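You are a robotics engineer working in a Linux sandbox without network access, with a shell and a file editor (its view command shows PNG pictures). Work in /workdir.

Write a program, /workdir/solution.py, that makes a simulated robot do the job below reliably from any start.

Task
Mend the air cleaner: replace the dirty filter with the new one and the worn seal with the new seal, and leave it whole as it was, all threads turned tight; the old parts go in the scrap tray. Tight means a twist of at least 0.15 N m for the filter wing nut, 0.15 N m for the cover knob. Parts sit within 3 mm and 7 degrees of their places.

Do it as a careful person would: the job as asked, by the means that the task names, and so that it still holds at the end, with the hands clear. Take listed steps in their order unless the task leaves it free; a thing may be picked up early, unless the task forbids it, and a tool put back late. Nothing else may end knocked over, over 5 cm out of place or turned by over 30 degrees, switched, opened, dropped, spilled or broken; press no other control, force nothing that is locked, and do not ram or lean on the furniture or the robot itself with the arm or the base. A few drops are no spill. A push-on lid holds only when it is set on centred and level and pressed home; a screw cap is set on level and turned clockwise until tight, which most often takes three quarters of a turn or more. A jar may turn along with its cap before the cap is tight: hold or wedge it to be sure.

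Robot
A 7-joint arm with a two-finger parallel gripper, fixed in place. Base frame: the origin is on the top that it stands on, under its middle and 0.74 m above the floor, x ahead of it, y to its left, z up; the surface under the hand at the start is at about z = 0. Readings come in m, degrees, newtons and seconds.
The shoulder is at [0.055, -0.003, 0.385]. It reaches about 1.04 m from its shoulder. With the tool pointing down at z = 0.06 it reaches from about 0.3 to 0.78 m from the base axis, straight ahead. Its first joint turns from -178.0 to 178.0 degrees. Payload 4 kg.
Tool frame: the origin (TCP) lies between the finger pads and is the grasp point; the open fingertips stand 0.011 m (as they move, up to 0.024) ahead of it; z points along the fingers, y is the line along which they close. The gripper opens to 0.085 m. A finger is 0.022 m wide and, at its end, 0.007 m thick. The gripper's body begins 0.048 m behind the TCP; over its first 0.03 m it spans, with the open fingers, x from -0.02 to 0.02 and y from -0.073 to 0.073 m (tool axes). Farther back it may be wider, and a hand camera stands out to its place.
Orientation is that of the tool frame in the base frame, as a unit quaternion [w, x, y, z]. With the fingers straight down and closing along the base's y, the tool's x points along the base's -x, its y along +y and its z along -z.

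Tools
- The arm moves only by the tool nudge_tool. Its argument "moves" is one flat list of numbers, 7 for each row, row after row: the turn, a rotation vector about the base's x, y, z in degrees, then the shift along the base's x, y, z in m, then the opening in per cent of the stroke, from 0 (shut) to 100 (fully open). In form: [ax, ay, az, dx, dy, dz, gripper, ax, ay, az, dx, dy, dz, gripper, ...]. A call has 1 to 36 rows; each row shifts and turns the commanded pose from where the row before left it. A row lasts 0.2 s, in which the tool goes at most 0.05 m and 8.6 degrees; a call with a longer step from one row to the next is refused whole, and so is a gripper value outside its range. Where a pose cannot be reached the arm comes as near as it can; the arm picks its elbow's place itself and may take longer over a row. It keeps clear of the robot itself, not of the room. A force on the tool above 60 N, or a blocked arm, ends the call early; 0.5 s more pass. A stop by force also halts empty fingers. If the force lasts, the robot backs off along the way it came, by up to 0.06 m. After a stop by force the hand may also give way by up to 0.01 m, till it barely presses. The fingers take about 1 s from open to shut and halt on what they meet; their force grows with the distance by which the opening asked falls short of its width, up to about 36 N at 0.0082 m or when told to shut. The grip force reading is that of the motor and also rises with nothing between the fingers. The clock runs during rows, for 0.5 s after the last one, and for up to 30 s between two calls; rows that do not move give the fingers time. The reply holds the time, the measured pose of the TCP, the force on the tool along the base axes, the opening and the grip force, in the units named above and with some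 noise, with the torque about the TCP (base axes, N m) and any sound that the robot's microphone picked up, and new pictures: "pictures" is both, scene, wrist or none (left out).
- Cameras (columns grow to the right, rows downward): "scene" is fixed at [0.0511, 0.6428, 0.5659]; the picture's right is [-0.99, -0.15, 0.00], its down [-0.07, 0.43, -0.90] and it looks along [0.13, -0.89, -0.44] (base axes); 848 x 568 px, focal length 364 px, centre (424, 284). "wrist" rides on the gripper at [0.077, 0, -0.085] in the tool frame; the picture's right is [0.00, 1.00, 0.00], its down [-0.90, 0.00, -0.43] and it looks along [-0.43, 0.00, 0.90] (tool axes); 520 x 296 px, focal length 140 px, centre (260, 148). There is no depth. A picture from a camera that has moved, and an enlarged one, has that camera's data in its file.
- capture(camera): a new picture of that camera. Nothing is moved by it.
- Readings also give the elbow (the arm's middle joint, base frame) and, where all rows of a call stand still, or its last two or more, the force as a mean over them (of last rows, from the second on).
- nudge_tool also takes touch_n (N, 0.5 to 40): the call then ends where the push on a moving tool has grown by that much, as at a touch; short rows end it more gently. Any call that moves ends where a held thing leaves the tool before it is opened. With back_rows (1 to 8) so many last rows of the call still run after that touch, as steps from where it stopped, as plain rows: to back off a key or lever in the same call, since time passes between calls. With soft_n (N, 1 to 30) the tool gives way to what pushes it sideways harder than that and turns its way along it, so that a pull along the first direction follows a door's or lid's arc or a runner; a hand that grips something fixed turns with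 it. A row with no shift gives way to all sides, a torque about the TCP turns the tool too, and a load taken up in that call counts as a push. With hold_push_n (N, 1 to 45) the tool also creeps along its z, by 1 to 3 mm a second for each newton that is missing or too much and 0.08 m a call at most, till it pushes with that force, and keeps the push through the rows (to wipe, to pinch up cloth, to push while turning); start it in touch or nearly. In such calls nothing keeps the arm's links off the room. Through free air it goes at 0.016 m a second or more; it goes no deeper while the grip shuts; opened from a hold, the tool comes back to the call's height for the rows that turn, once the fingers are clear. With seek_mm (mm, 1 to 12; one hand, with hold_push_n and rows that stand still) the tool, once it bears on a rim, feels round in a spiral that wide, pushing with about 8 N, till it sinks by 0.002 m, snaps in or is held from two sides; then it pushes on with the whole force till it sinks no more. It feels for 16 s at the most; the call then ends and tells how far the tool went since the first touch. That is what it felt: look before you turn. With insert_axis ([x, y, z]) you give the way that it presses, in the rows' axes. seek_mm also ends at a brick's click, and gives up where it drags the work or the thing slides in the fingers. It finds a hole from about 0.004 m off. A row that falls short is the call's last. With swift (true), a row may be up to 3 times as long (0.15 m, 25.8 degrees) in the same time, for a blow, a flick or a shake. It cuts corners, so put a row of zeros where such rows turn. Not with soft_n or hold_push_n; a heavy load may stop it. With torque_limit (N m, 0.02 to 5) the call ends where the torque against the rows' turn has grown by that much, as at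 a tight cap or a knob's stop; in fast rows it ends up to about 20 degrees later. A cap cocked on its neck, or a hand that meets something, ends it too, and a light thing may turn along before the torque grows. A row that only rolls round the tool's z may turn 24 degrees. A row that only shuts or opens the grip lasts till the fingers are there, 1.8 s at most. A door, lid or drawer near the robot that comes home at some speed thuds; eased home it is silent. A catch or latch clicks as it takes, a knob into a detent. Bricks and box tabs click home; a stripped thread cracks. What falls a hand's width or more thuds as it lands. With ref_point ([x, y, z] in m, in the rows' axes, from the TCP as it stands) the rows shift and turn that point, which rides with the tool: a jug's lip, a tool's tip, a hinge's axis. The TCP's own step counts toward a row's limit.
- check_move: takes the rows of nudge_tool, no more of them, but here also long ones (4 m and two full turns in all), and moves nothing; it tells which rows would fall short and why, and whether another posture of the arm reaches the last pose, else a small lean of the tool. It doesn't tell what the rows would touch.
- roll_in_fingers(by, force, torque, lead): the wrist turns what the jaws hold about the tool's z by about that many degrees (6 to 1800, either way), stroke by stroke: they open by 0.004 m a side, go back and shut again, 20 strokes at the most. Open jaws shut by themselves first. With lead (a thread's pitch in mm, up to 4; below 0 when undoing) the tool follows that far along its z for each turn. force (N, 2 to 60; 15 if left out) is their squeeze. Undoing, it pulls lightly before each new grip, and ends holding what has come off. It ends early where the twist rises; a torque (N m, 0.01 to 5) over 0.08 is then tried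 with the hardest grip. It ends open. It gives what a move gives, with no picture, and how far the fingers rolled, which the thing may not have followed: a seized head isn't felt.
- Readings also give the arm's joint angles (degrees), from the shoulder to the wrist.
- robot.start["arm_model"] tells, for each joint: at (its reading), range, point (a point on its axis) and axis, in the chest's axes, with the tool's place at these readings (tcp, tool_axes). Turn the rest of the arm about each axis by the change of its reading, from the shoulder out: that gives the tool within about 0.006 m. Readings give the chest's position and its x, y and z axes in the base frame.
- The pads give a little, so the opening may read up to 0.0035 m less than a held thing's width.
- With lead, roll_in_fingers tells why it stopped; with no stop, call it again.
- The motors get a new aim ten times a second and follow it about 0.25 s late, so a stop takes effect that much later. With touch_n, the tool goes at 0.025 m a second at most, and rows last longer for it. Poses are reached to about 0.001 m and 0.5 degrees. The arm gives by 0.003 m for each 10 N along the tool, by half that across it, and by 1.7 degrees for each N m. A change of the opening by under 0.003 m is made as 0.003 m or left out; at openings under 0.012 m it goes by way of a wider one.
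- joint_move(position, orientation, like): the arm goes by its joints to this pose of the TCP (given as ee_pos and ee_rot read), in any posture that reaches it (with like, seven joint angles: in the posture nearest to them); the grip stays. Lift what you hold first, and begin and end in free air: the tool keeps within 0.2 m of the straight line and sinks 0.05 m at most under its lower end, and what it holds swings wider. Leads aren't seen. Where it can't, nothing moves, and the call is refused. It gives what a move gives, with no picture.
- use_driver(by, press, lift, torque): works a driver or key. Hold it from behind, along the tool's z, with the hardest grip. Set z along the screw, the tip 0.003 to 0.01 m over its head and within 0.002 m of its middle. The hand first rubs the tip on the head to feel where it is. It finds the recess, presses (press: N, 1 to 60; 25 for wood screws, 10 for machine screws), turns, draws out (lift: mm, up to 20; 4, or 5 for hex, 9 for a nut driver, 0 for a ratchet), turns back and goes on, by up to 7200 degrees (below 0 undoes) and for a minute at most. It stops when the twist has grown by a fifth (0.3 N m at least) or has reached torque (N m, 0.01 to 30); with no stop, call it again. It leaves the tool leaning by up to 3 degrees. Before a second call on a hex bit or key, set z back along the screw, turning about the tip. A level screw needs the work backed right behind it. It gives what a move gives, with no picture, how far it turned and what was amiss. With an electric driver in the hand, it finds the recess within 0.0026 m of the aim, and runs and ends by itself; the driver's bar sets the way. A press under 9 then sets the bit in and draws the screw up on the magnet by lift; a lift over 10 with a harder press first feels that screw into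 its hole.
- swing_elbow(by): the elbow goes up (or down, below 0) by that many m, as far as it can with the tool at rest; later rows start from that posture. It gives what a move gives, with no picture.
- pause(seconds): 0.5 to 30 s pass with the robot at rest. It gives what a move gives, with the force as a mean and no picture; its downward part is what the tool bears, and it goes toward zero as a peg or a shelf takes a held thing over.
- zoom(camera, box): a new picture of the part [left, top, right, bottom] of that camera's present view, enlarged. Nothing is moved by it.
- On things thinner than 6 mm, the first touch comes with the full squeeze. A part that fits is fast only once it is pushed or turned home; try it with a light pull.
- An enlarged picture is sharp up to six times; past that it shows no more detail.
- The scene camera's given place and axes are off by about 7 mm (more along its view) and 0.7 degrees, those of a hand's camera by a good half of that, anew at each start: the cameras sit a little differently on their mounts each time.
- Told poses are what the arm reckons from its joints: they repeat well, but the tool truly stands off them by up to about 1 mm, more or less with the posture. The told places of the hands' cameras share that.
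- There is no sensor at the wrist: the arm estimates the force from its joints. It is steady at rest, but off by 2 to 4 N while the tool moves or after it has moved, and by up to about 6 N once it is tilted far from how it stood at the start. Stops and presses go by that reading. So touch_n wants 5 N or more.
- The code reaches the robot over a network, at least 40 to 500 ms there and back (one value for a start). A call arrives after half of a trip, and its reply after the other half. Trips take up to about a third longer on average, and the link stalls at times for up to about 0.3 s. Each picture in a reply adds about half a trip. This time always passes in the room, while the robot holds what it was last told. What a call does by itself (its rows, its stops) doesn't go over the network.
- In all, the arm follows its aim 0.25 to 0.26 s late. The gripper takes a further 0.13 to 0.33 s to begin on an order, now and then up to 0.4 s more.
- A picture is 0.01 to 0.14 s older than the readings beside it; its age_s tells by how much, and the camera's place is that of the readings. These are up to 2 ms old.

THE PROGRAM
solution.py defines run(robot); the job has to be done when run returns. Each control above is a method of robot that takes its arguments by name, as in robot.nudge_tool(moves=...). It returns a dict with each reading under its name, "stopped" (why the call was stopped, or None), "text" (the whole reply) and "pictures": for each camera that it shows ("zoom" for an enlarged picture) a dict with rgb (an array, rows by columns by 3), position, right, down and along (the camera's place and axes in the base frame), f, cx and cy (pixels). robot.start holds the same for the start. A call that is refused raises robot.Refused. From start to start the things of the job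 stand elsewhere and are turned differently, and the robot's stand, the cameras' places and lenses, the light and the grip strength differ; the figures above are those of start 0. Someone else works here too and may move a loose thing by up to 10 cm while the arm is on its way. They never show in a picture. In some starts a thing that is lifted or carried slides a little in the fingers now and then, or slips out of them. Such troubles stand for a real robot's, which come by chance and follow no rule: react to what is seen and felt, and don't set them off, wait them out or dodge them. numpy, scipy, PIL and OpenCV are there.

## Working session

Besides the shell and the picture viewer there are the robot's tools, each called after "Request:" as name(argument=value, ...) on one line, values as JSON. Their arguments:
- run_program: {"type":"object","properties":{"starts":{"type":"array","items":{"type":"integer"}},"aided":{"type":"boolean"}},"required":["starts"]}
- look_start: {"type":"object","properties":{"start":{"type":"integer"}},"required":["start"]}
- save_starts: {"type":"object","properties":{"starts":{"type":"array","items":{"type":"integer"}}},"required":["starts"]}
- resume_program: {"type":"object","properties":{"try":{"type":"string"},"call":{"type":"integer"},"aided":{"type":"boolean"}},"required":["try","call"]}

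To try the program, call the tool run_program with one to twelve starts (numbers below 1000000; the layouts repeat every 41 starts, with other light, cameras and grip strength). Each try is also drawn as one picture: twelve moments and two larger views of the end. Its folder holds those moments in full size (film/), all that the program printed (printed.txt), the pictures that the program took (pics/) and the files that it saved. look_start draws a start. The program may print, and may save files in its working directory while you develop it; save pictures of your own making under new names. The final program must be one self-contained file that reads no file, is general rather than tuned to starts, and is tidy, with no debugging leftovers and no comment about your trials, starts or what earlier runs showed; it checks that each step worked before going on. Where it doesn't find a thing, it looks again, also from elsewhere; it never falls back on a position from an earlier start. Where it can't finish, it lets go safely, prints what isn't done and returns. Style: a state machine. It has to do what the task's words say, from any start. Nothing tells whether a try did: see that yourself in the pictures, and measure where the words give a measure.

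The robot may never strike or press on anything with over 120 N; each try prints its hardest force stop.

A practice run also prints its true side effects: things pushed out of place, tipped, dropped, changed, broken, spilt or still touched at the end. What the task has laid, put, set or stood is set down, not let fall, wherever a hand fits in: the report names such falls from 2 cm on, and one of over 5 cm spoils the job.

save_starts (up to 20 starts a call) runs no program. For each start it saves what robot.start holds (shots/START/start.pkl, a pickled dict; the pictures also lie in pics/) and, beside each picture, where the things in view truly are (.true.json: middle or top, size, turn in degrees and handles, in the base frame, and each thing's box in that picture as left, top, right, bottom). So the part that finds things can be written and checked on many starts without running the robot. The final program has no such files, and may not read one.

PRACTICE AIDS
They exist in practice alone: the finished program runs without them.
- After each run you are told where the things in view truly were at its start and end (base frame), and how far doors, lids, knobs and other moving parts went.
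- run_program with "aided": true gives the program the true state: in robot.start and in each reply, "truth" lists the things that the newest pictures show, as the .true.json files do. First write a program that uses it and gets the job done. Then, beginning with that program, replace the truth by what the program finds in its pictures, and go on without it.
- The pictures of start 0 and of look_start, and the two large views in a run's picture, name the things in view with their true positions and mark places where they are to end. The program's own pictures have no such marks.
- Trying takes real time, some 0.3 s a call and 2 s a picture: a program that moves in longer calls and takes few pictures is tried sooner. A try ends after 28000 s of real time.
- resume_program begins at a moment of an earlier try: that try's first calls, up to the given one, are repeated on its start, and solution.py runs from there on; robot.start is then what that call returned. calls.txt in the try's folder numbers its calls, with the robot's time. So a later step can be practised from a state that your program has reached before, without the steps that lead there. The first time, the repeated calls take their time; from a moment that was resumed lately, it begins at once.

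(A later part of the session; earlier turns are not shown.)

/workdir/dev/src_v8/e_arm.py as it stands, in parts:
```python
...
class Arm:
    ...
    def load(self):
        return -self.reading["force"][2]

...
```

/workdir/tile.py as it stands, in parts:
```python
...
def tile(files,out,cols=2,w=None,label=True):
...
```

View /workdir/runs/065_start318/film.png

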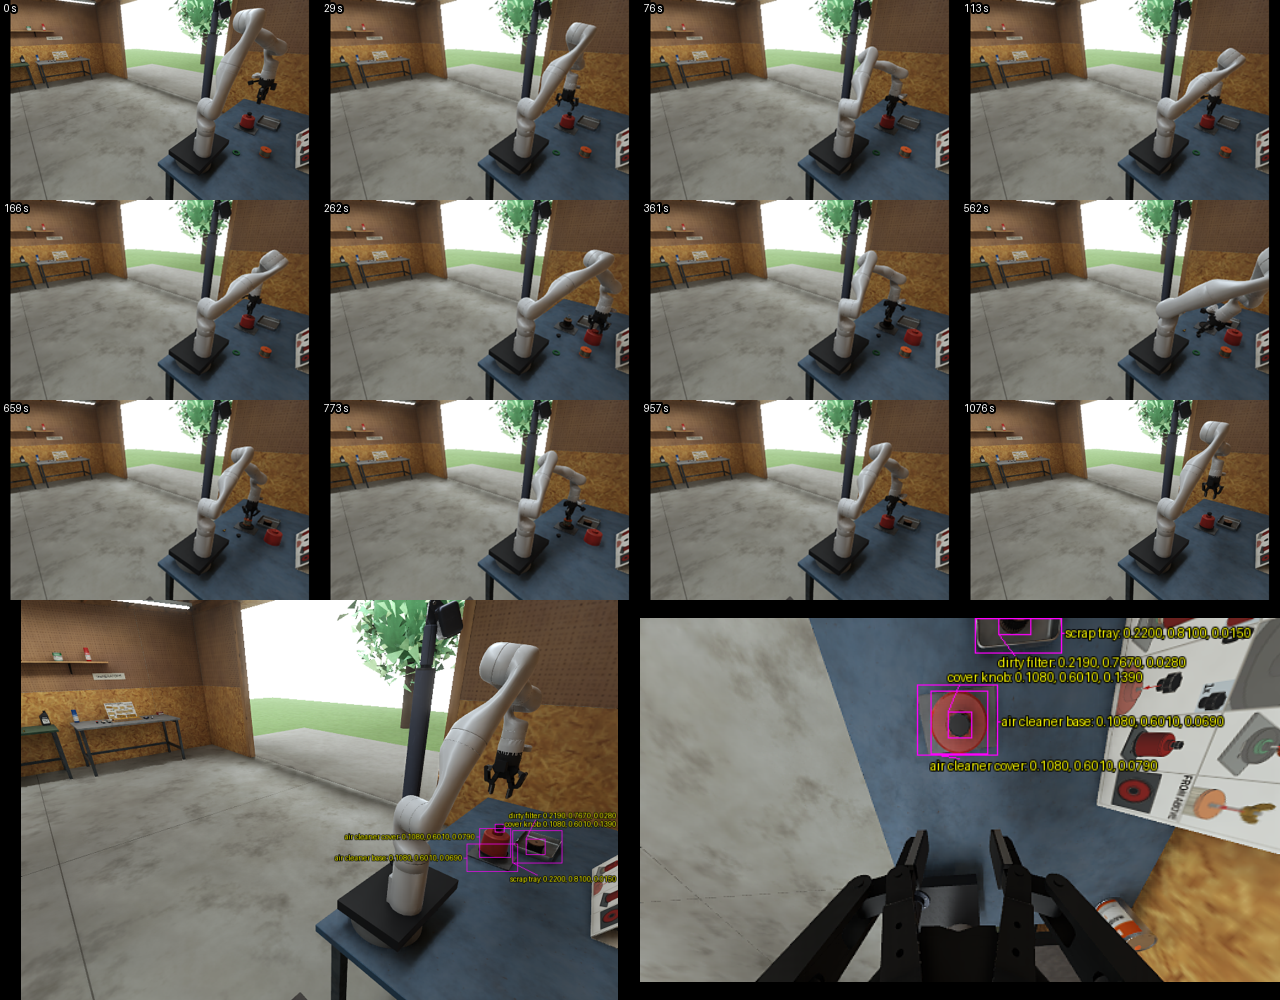

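```bash
cd /workdir && md5sum solution.py && ls runs/065_start318/film runs/065_start318/pics | head -60; ls runs/065_start318/pics | wc -l; head -c 1500 runs/065_start318/calls.txt; for r in runs/065_*; do echo $r $(grep -c "left the tool" $r/calls.txt) $(grep -c -i "thud" $r/calls.txt); done
```

```text
5ff87d6a35f68d001743d618df5f6606  solution.py
runs/065_start318/film:
00_0s.png
01_29s.png
02_76s.png
03_113s.png
04_166s.png
05_262s.png
06_361s.png
07_562s.png
08_659s.png
09_773s.png
10_957s.png
11_1076s.png

runs/065_start318/pics:
000_scene.json
000_scene.png
000_wrist.json
000_wrist.png
005_wrist.json
005_wrist.png
006_scene.json
006_scene.png
009_wrist.json
009_wrist.png
014_wrist.json
014_wrist.png
018_wrist.json
018_wrist.png
020_wrist.json
020_wrist.png
026_zoom.json
026_zoom.png
028_zoom.json
028_zoom.png
032_zoom.json
032_zoom.png
036_zoom.json
036_zoom.png
040_zoom.json
040_zoom.png
047_wrist.json
047_wrist.png
052_zoom.json
052_zoom.png
134_zoom.json
134_zoom.png
140_zoom.json
140_zoom.png
147_wrist.json
147_wrist.png
152_zoom.json
152_zoom.png
167_zoom.json
167_zoom.png
174_zoom.json
174_zoom.png
179_wrist.json
179_wrist.png
185_zoom.json
120
1 0.8 s nudge_tool
2 2.1 s nudge_tool
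3 6.3 s nudge_tool
4 6.3 s capture
5 6.4 s capture
6 8.1 s nudge_tool
7 9.2 s nudge_tool
8 9.3 s capture
9 11.4 s nudge_tool
10 12.6 s nudge_tool
11 13.7 s nudge_tool
12 13.8 s capture
13 16.7 s nudge_tool
14 17.9 s nudge_tool
15 17.9 s capture
16 20.9 s nudge_tool
17 21.0 s capture
18 21.2 s check_move
19 23.2 s nudge_tool
20 24.3 s nudge_tool
21 25.5 s nudge_tool
22 25.5 s zoom
23 27.0 s nudge_tool
24 27.0 s zoom
25 28.8 s nudge_tool
26 29.9 s nudge_tool
27 30.0 s zoom
28 33.6 s nudge_tool
29 34.7 s nudge_tool
30 34.8 s zoom
31 40.5 s nudge_tool
32 42.3 s swing_elbow
33 42.4 s zoom
34 45.9 s check_move
35 49.4 s nudge_tool
36 50.6 s nudge_tool
37 51.7 s nudge_tool
38 51.8 s capture
39 53.2 s nudge_tool
40 53.3 s check_move
41 54.5 s nudge_tool
42 56.4 s nudge_tool
43 56.5 s zoom
44 58.1 s nudge_tool
45 60.8 s nudge_tool
46 62.0 s nudge_tool
47 63.1 s nudge_tool
48 65.3 s nudge_tool
49 66.8 s nudge_tool
50 70.5 s nudge_tool
51 72.7 s nudge_tool
52 76.1 s nudge_tool
53 77.6 s nudge_tool
54 81.6 s nudge_tool
55 83.4 s nudge_tool
56 86.7 s nudge_tool
57 88.1 s nudge_tool
58 92.0 s nudge_tool
59 93.6 s nudge_tool
60 97.0 s nudge_tool
61 98.3 s nudge_tool
62 102.3 s nudge_tool
63 104.0 s nudge_tool
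64 107.4 s nudge_tool
65 108.7 s nudge_tool
66 112.7 s nudge_tool
67 114.9 s nudge_tool
68 118.2 s nudge_tool
69 119.6 s nudge_tool
70 123.6 s nudge_tool
71 125.3 s nudge_tool
72 128.8 s nudge_tool
73 130.1 s nudge_tool
74 134.1 s nudge_tool
75 135runs/065_start312 0 0
runs/065_start313 0 0
runs/065_start314 0 0
runs/065_start315 0 0
runs/065_start316 0 0
runs/065_start317 0 0
runs/065_start318 0 0
runs/065_start319 0 0
runs/065_start320 0 0
runs/065_start321 0 0
runs/065_start322 0 0
runs/065_start323 0 0
```

```bash
cd /workdir && ls runs/065_start318/pics/*.png | xargs -n1 basename | tr '\n' ' '; cat tile.py | head -30
```

```text
000_scene.png 000_wrist.png 005_wrist.png 006_scene.png 009_wrist.png 014_wrist.png 018_wrist.png 020_wrist.png 026_zoom.png 028_zoom.png 032_zoom.png 036_zoom.png 040_zoom.png 047_wrist.png 052_zoom.png 134_zoom.png 140_zoom.png 147_wrist.png 152_zoom.png 167_zoom.png 174_zoom.png 179_wrist.png 185_zoom.png 257_zoom.png 264_zoom.png 270_wrist.png 276_zoom.png 290_zoom.png 296_zoom.png 301_wrist.png 304_wrist.png 311_zoom.png 327_zoom.png 333_zoom.png 338_wrist.png 343_zoom.png 351_zoom.png 357_zoom.png 364_zoom.png 374_zoom.png 376_zoom.png 382_zoom.png 387_zoom.png 393_zoom.png 414_zoom.png 417_zoom.png 422_zoom.png 427_zoom.png 433_zoom.png 497_zoom.png 499_zoom.png 504_zoom.png 511_zoom.png 516_zoom.png 533_zoom.png 536_zoom.png 542_zoom.png 547_zoom.png 552_zoom.png 616_zoom.png import sys,cv2,numpy as np
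def tile(files,out,cols=2,w=None,label=True):
    ims=[]
    for f in files:
        im=cv2.imread(f) if isinstance(f,str) else f
        if w: im=cv2.resize(im,(w,int(round(im.shape[0]*w/im.shape[1]))),interpolation=cv2.INTER_AREA if w<im.shape[1] else cv2.INTER_CUBIC)
        if label and isinstance(f,str): cv2.putText(im,f.split('/')[-1][:-4],(4,16),0,0.5,(0,255,255),1)
        ims.append(im)
    H=max(i.shape[0] for i in ims);W=max(i.shape[1] for i in ims)
    rows=(len(ims)+cols-1)//cols
    c=np.zeros((rows*H,cols*W,3),np.uint8)
    for k,i in enumerate(ims): c[k//cols*H:k//cols*H+i.shape[0],k%cols*W:k%cols*W+i.shape[1]]=i
    cv2.imwrite(out,c)
if __name__=='__main__':
    tile(sys.argv[4:],sys.argv[1],int(sys.argv[2]),int(sys.argv[3]) or None)
```

```bash
cd /workdir && P=runs/065_start318/pics; python tile.py view/a.jpg 3 500 $P/333_zoom.png $P/338_wrist.png $P/343_zoom.png $P/374_zoom.png $P/393_zoom.png $P/414_zoom.png $P/497_zoom.png $P/533_zoom.png $P/616_zoom.png
```

```text
(no output)
```

View /workdir/view/a.jpg

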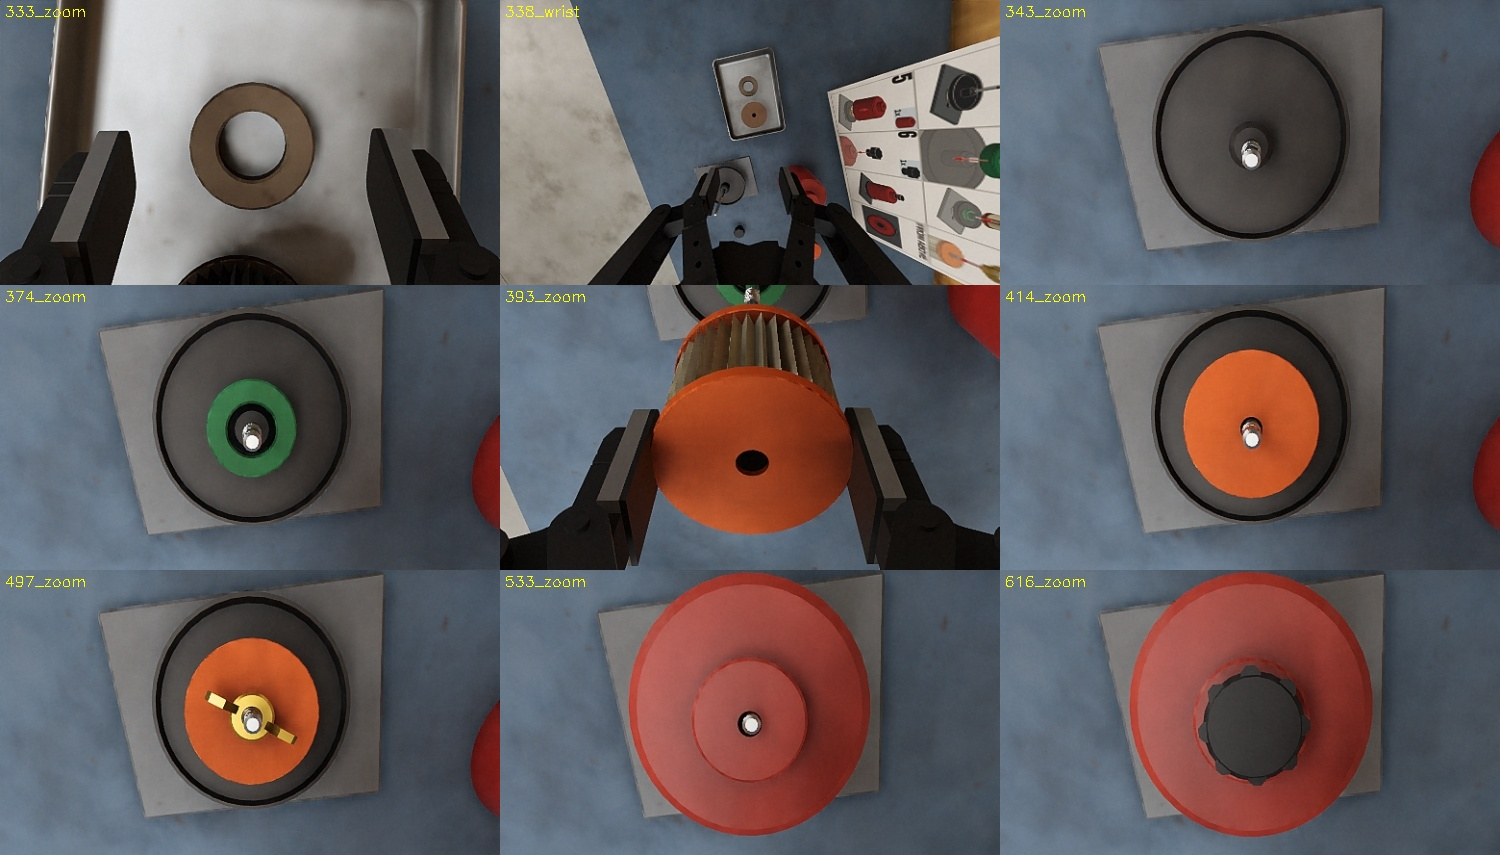

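```bash
cd /workdir && cat > dev/inner.py <<'EOF'
import sys, glob, cv2, json, numpy as np
sys.path.insert(0, '/workdir')
from tile import tile
out, runs = sys.argv[1], sys.argv[2:]
ims = []
for r in runs:
    fs = sorted(glob.glob(r + '/pics/*_zoom.png'), key=lambda f: int(f.split('/')[-1].split('_')[0]))
    green = nut = None
    for f in fs:
        im = cv2.imread(f).astype(float); h, w = im.shape[:2]
        c = im[h // 2 - h // 5:h // 2 + h // 5, w // 2 - h // 5:w // 2 + h // 5]
        b, g, rr = c[..., 0], c[..., 1], c[..., 2]
        if ((g > 1.3 * rr) & (g > 1.1 * b)).mean() > .2: green = f
        orange = (rr > 1.5 * g) & (g > 1.35 * b); yellow = (rr < 1.45 * g) & (g > 1.35 * b) & (rr > g * .95)
        if orange.mean() > .3 and yellow.mean() > .02: nut = f
    for f in (green, nut, fs[-1]):
        im = cv2.imread(f); h, w = im.shape[:2]
        im = cv2.resize(im[:, (w - h) // 2:(w + h) // 2], (250, 250), interpolation=cv2.INTER_AREA)
        cv2.putText(im, r[-3:] + ' ' + f.split('/')[-1][:3], (3, 15), 0, .55, (0, 255, 255), 1, cv2.LINE_AA); ims.append(im)
    print(r, len(glob.glob(r + '/pics/*.png')), 'pictures')
tile(ims, out, 6)
EOF
python dev/inner.py view/a.jpg runs/065_start3*
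```

```text
runs/065_start312 60 pictures
runs/065_start313 72 pictures
runs/065_start314 60 pictures
runs/065_start315 64 pictures
runs/065_start316 60 pictures
runs/065_start317 83 pictures
runs/065_start318 60 pictures
runs/065_start319 60 pictures
runs/065_start320 60 pictures
runs/065_start321 64 pictures
runs/065_start322 60 pictures
runs/065_start323 74 pictures
```

View /workdir/view/a.jpg

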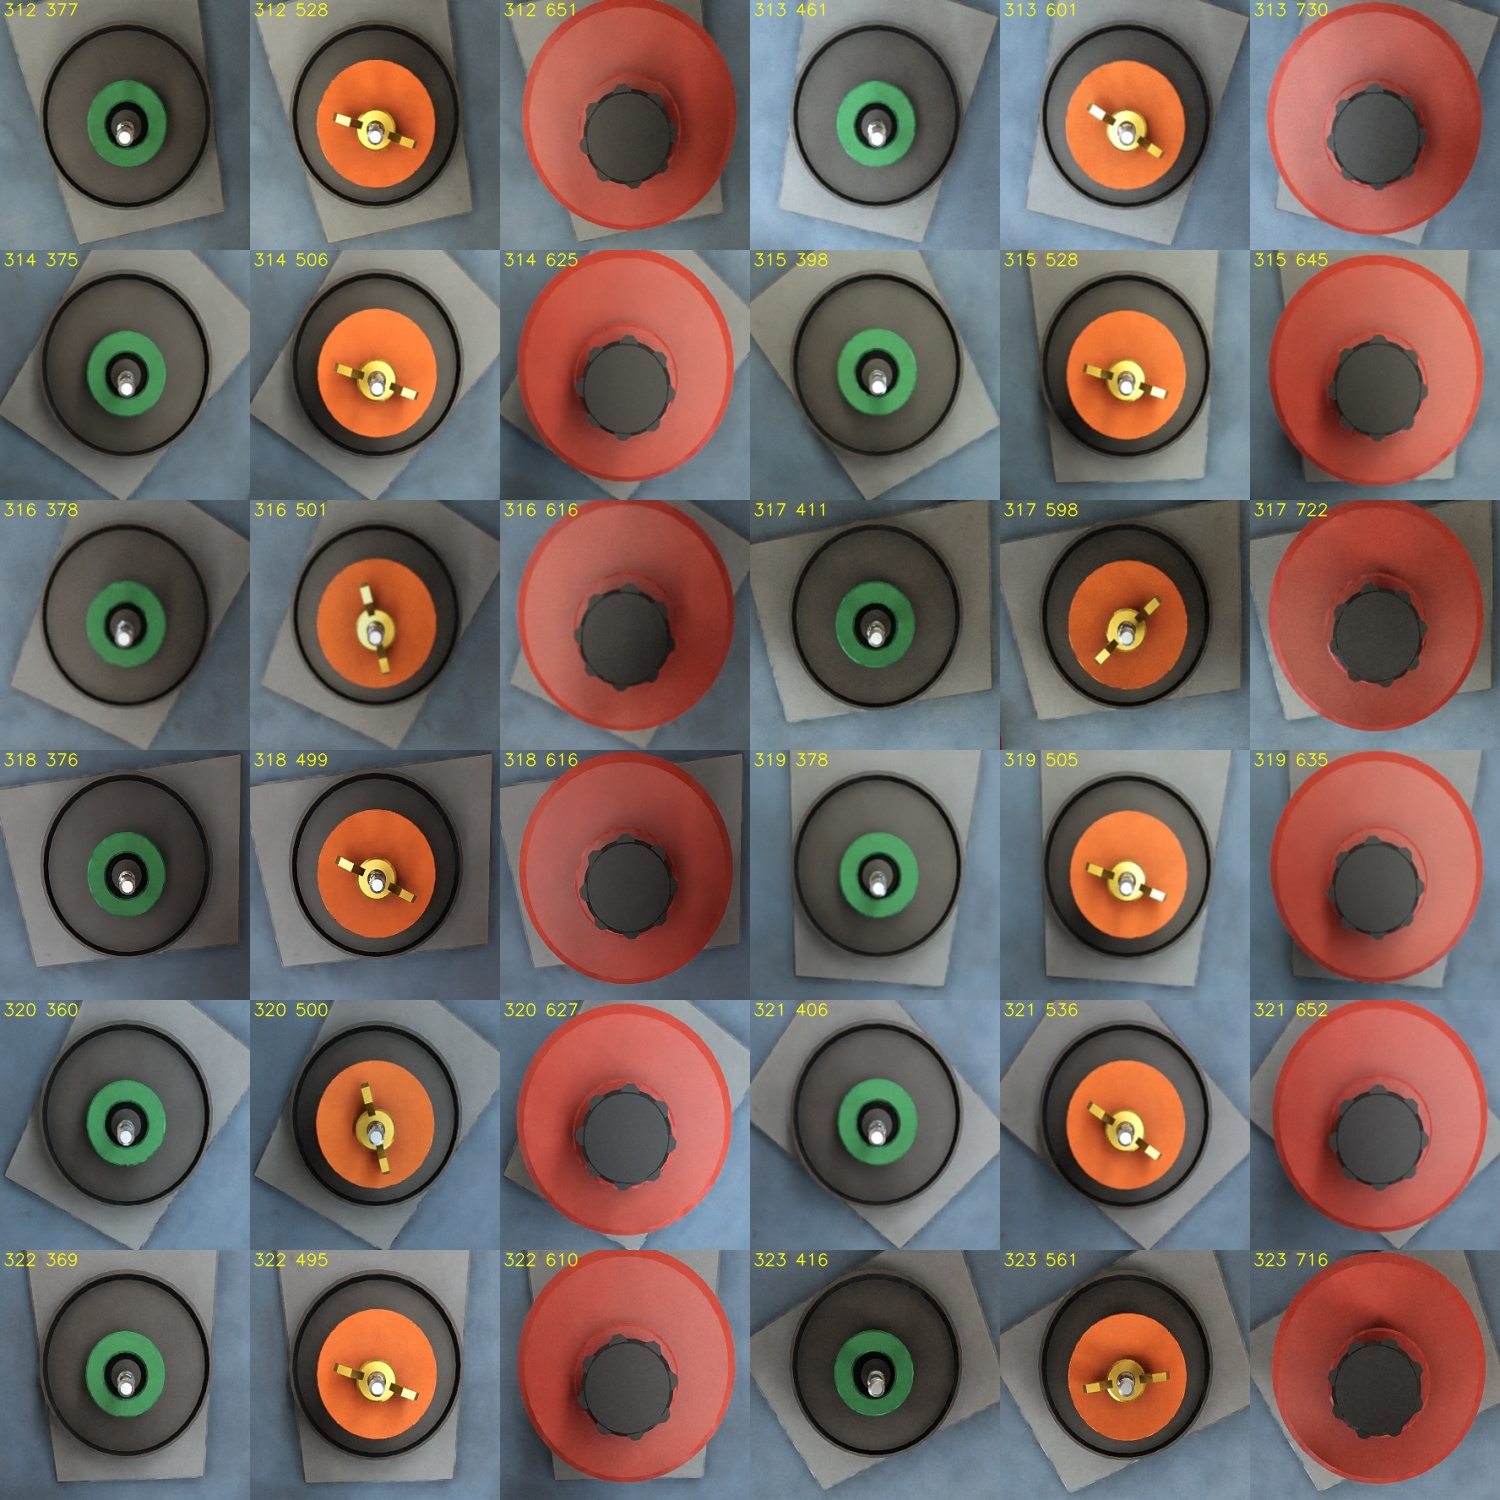

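```bash
cd /workdir && cat > dev/extra.py <<'EOF'
import sys, glob, cv2, numpy as np
sys.path.insert(0, '/workdir')
from tile import tile
out, r, a, b = sys.argv[1], sys.argv[2], int(sys.argv[3]), int(sys.argv[4])
fs = sorted(glob.glob(r + '/pics/*.png'), key=lambda f: int(f.split('/')[-1].split('_')[0]))[a:b]
tile([f for f in fs if 'scene' not in f], out, 8, 220)
EOF
python dev/extra.py view/a.jpg runs/065_start313 14 72; python dev/extra.py view/b.jpg runs/065_start317 14 83; python dev/extra.py view/c.jpg runs/065_start323 14 74
```

```text
(no output)
```

View /workdir/view/a.jpg

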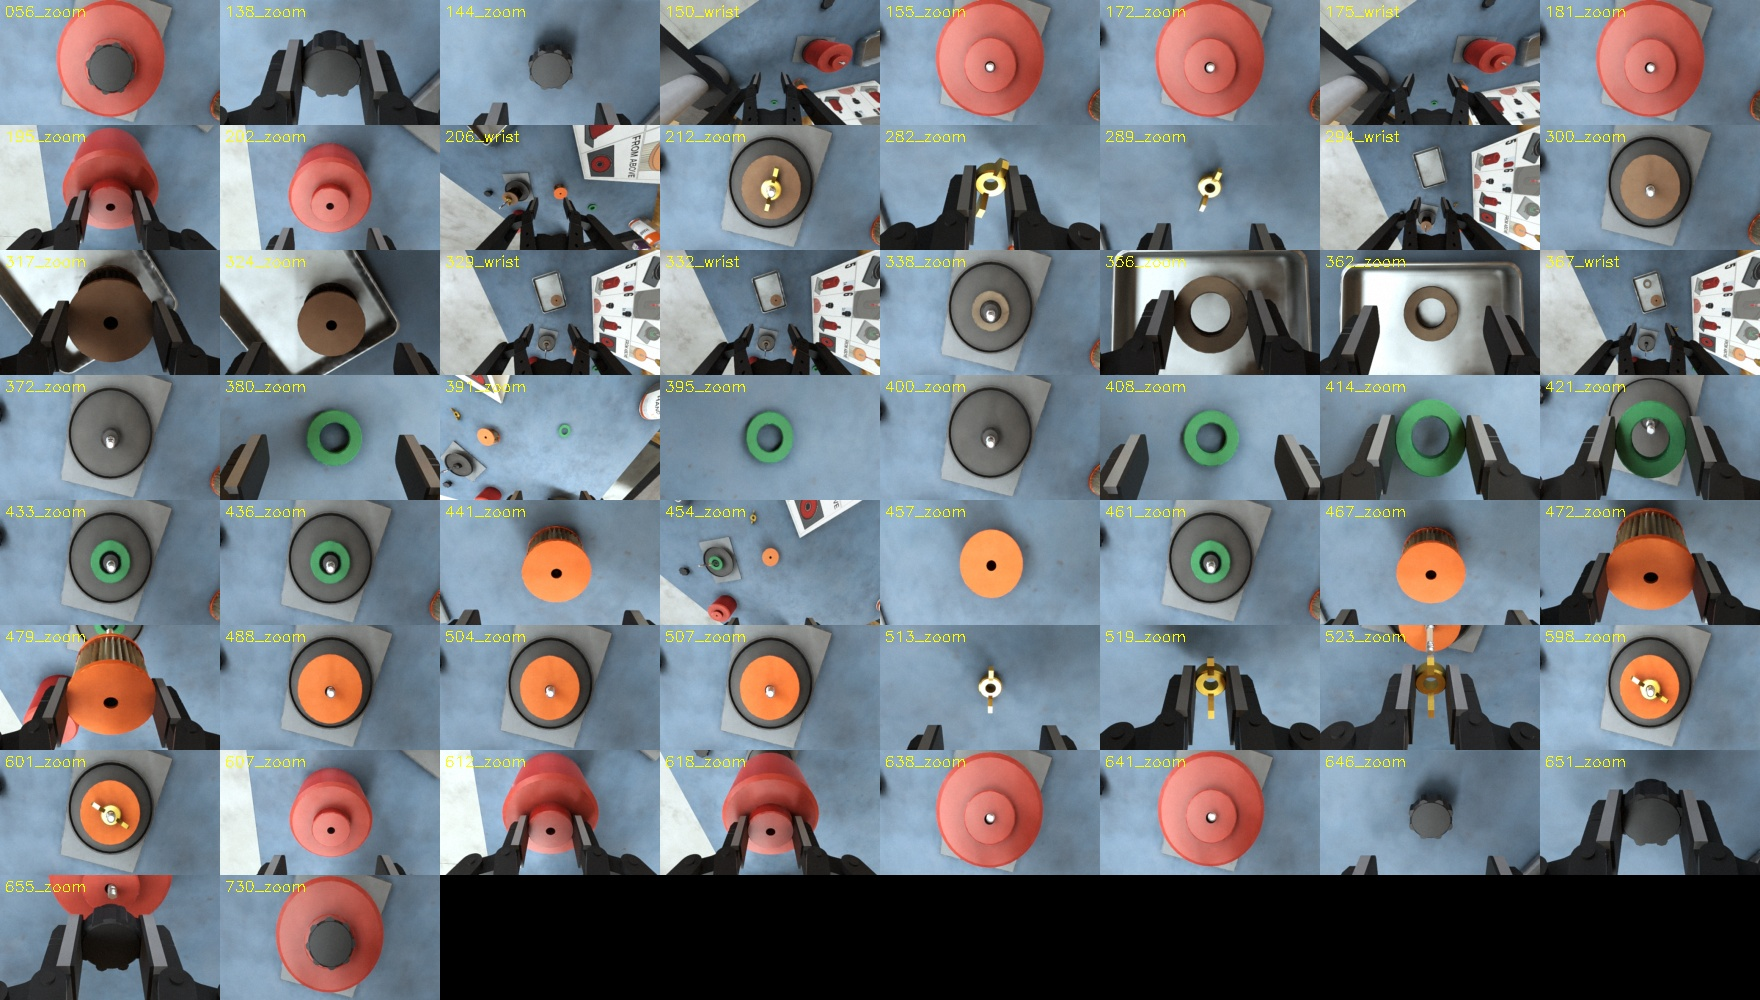

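View /workdir/view/b.jpg

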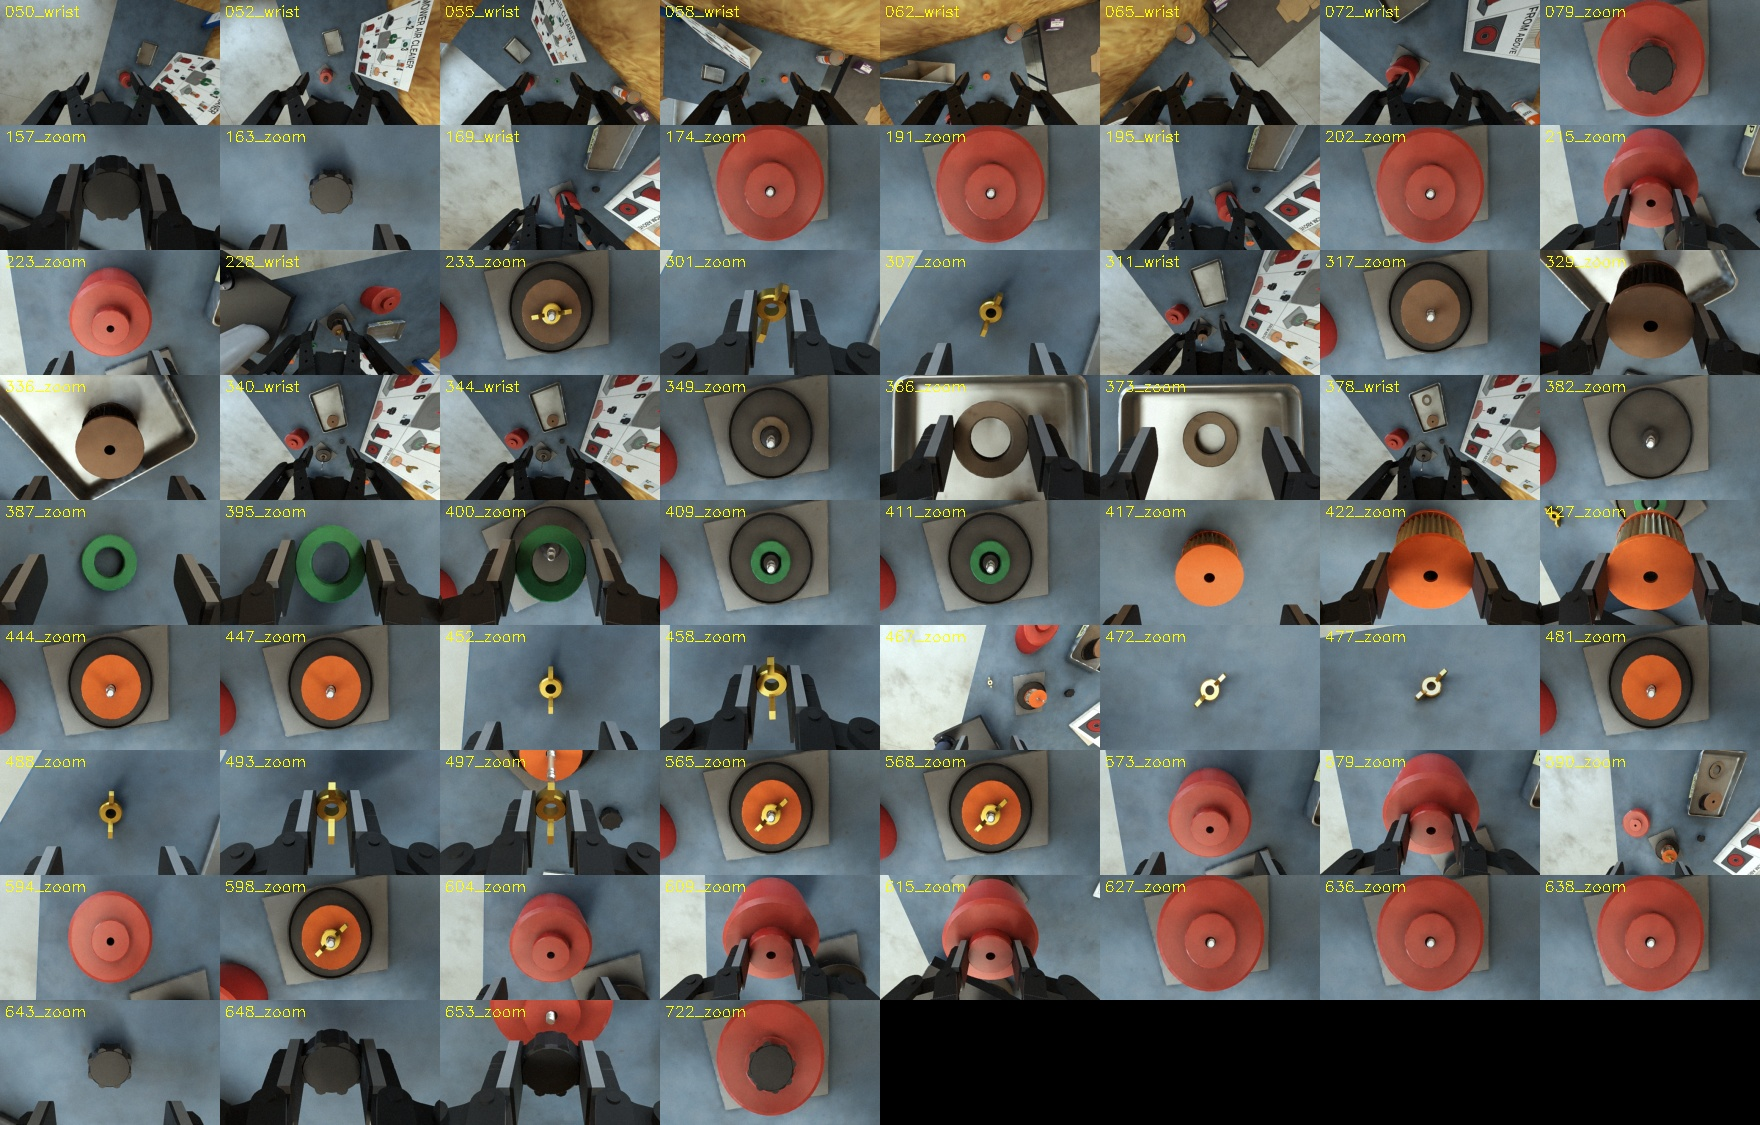

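View /workdir/view/c.jpg

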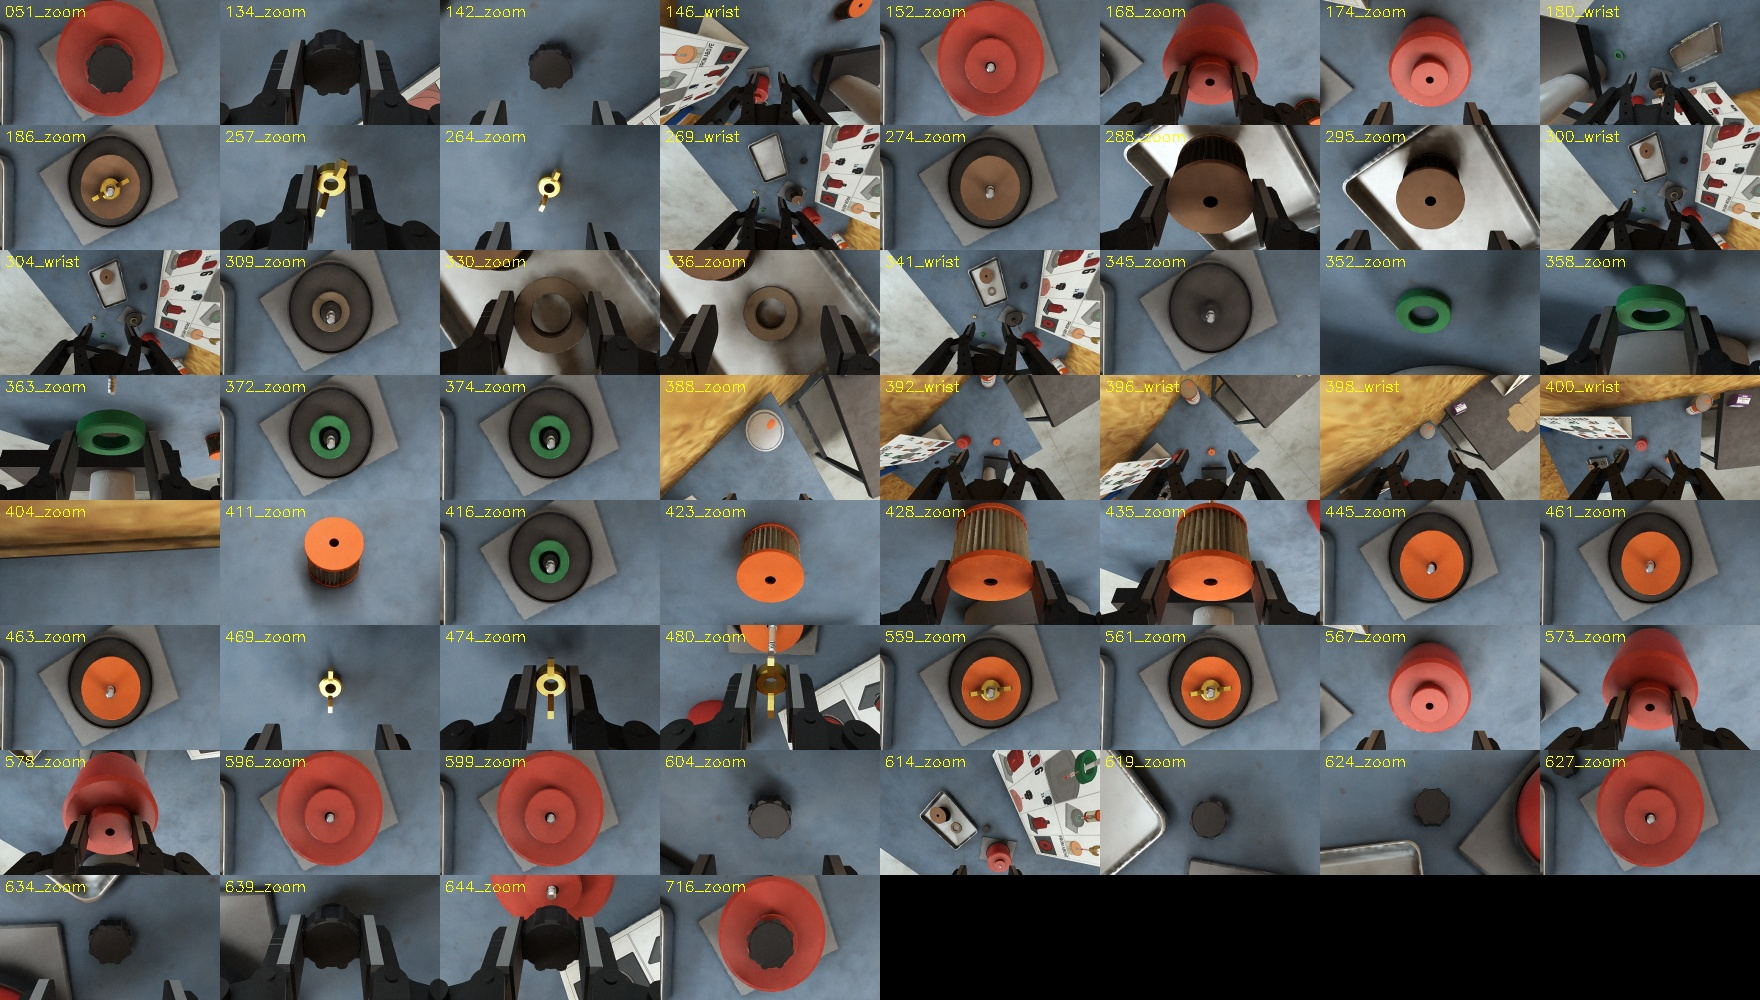

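```bash
cd /workdir && sed -n 335,365p runs/065_start323/calls.txt; cat dev/off.py; python - <<'EOF'
import json,glob
for n in ('374_zoom','388_zoom','392_wrist','404_zoom','411_zoom'):
    d=json.load(open(f'/workdir/runs/065_start323/pics/{n}.json')); print(n,{k:v for k,v in d.items()})
EOF
P=runs/065_start323/pics; python tile.py view/a.jpg 3 600 $P/005_wrist.png $P/006_scene.png $(ls $P/0[012]*_wrist.png | sed -n 3,7p) $P/388_zoom.png $P/404_zoom.png
```

```text
335 787.9 s nudge_tool
336 789.5 s nudge_tool
337 791.0 s nudge_tool
338 791.5 s zoom
339 793.5 s nudge_tool
340 796.5 s nudge_tool
341 798.0 s nudge_tool
342 798.5 s capture
343 800.9 s nudge_tool
344 802.2 s swing_elbow
345 803.7 s nudge_tool
346 804.2 s capture
347 807.1 s nudge_tool
348 807.6 s capture
349 811.0 s nudge_tool
350 811.5 s capture
351 813.1 s check_move
352 815.8 s nudge_tool
353 817.8 s nudge_tool
354 818.3 s zoom
355 820.2 s check_move
356 822.1 s nudge_tool
357 829.3 s nudge_tool
358 831.6 s nudge_tool
359 834.1 s swing_elbow
360 834.5 s zoom
361 836.2 s check_move
362 838.3 s nudge_tool
363 844.5 s nudge_tool
364 846.1 s nudge_tool
365 846.6 s zoom
import sys, os, types, pickle, numpy as np
os.chdir("/tmp"); sys.path.insert(0, "/workdir")
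import importlib.util
src = "".join(open("/workdir/src/%s.py" % n).read() for n in ("a_base", "b_parts", "c_vision", "d_bench", "e_arm", "f_job")) + open("/workdir/dev/wrap.py").read()
S = types.ModuleType("S"); sys.modules["S"] = S; exec(compile(src, "S", "exec"), S.__dict__)
def job_at(run, n, start=2):
    class R:
        Refused = type("Refused", (Exception,), {})
        start = pickle.load(open("/workdir/shots/2/start.pkl", "rb"))
    return S._load(R(), f"/workdir/runs/{run}/state_{n}.pkl")
def view_of(d):
    v = S.View(dict(rgb=d["rgb"].astype(np.float32), f=d["focal"], cx=d["centre"][0], cy=d["centre"][1], right=d["camera"][1][:, 0], down=d["camera"][1][:, 1], along=d["camera"][1][:, 2], position=d["camera"][0]))
    v.rgb = d["rgb"].astype(np.float32); v.hand, v.width = S.Pose(*d["hand"]), d["width"]
    v.reseat(v.hand.inverse() @ S.Pose(*d["camera"]))
    if "clear" in d: v.clear = d["clear"].astype(np.float32)
    return v
PARTS = {p.name: p for p in [p for p, _ in S.STEPS] + [S.PAN]}
374_zoom {'position': [0.4116, -0.0051, 0.2682], 'right': [-0.5108, -0.8597, 0.0001], 'down': [-0.7744, 0.4602, 0.4342], 'along': [-0.3733, 0.2218, -0.9008], 'f': 419.5, 'cx': 261.5, 'cy': 325.3, 'age_s': 0.11}
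388_zoom {'position': [0.1537, -0.713, 0.404], 'right': [-0.992, -0.1263, 0.0026], 'down': [-0.1127, 0.8944, 0.4329], 'along': [-0.0569, 0.4291, -0.9015], 'f': 221.9, 'cx': 260.8, 'cy': 235.4, 'age_s': 0.119}
392_wrist {'position': [0.1126, -0.4187, 0.5165], 'right': [-0.9918, -0.1281, -0.0017], 'down': [-0.1239, 0.9555, 0.2677], 'along': [-0.0326, 0.2656, -0.9635], 'f': 139.6, 'cx': 260.0, 'cy': 148.0, 'age_s': 0.112}
404_zoom {'position': [0.4709, -0.4555, 0.2995], 'right': [-0.7465, -0.6653, -0.0074], 'down': [-0.6549, 0.7328, 0.185], 'along': [-0.1177, 0.143, -0.9827], 'f': 631.0, 'cx': 262.3, 'cy': 349.2, 'age_s': 0.104}
411_zoom {'position': [0.1724, -0.2013, 0.312], 'right': [-0.4024, 0.9155, 0.0002], 'down': [0.8644, 0.3801, -0.3291], 'along': [-0.3015, -0.1323, -0.9443], 'f': 755.9, 'cx': 265.4, 'cy': 229.2, 'age_s': 0.106}[ WARN:0@0.008] global loadsave.cpp:275 findDecoder imread_('runs/065_start323/pics/005_wrist.png'): can't open/read file: check file path/integrity
Traceback (most recent call last):
  File "/workdir/tile.py", line 15, in <module>
    tile(sys.argv[4:],sys.argv[1],int(sys.argv[2]),int(sys.argv[3]) or None)
    ~~~~^^^^^^^^^^^^^^^^^^^^^^^^^^^^^^^^^^^^^^^^^^^^^^^^^^^^^^^^^^^^^^^^^^^^
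  File "/workdir/tile.py", line 6, in tile
    if w: im=cv2.resize(im,(w,int(round(im.shape[0]*w/im.shape[1]))),interpolation=cv2.INTER_AREA if w<im.shape[1] else cv2.INTER_CUBIC)
                                        ^^^^^^^^
AttributeError: 'NoneType' object has no attribute 'shape'
```

View /workdir/view/a.jpg

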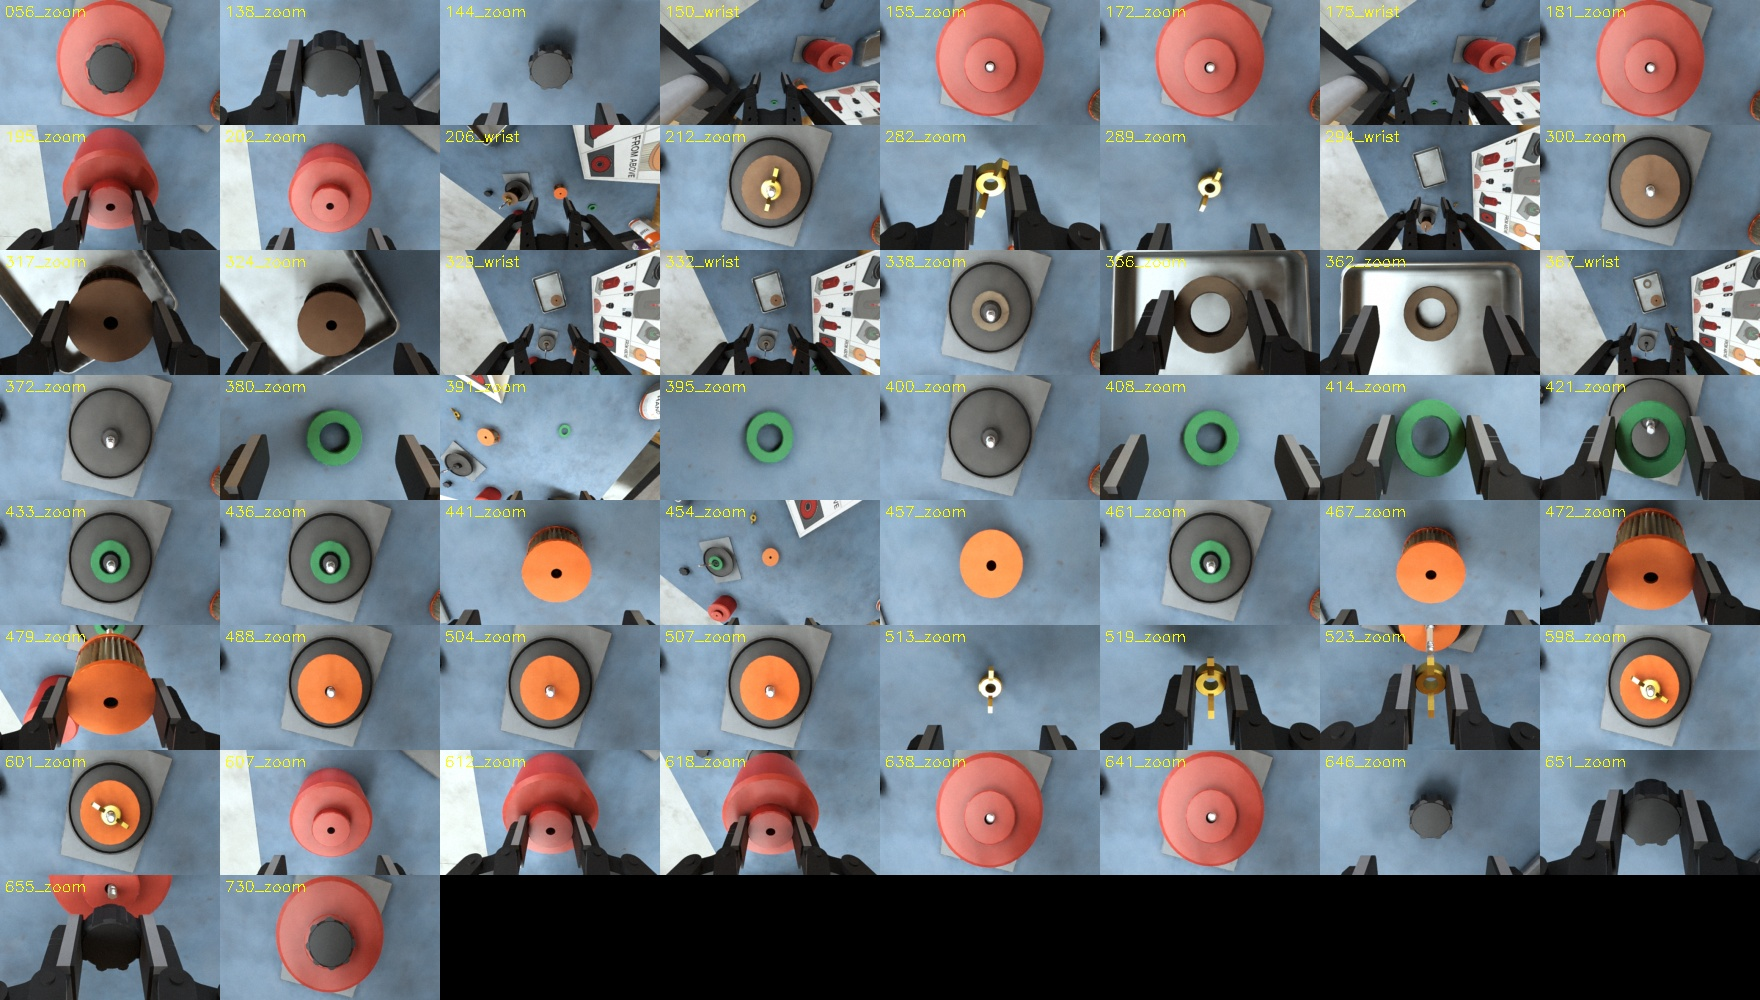

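```bash
cd /workdir && sed -n 322,338p runs/065_start323/calls.txt; P=runs/065_start323/pics; ls $P/0[0-4]*.png | xargs -n1 basename | tr '\n' ' '; python tile.py view/d.jpg 3 560 $(ls $P/0[012]*_wrist.png $P/0[012]*_scene.png | grep -v 000_) $P/388_zoom.png $P/404_zoom.png
```

```text
322 760.4 s nudge_tool
323 760.9 s zoom
324 761.9 s check_move
325 762.4 s zoom
326 764.3 s nudge_tool
327 765.8 s check_move
328 772.3 s nudge_tool
329 774.5 s nudge_tool
330 777.9 s nudge_tool
331 780.5 s nudge_tool
332 782.5 s nudge_tool
333 783.0 s check_move
334 785.3 s nudge_tool
335 787.9 s nudge_tool
336 789.5 s nudge_tool
337 791.0 s nudge_tool
338 791.5 s zoom
000_scene.png 000_wrist.png 006_wrist.png 007_scene.png 010_wrist.png 013_wrist.png 017_wrist.png 021_wrist.png 026_zoom.png 028_zoom.png 032_zoom.png 037_zoom.png 040_zoom.png 045_wrist.png 
```

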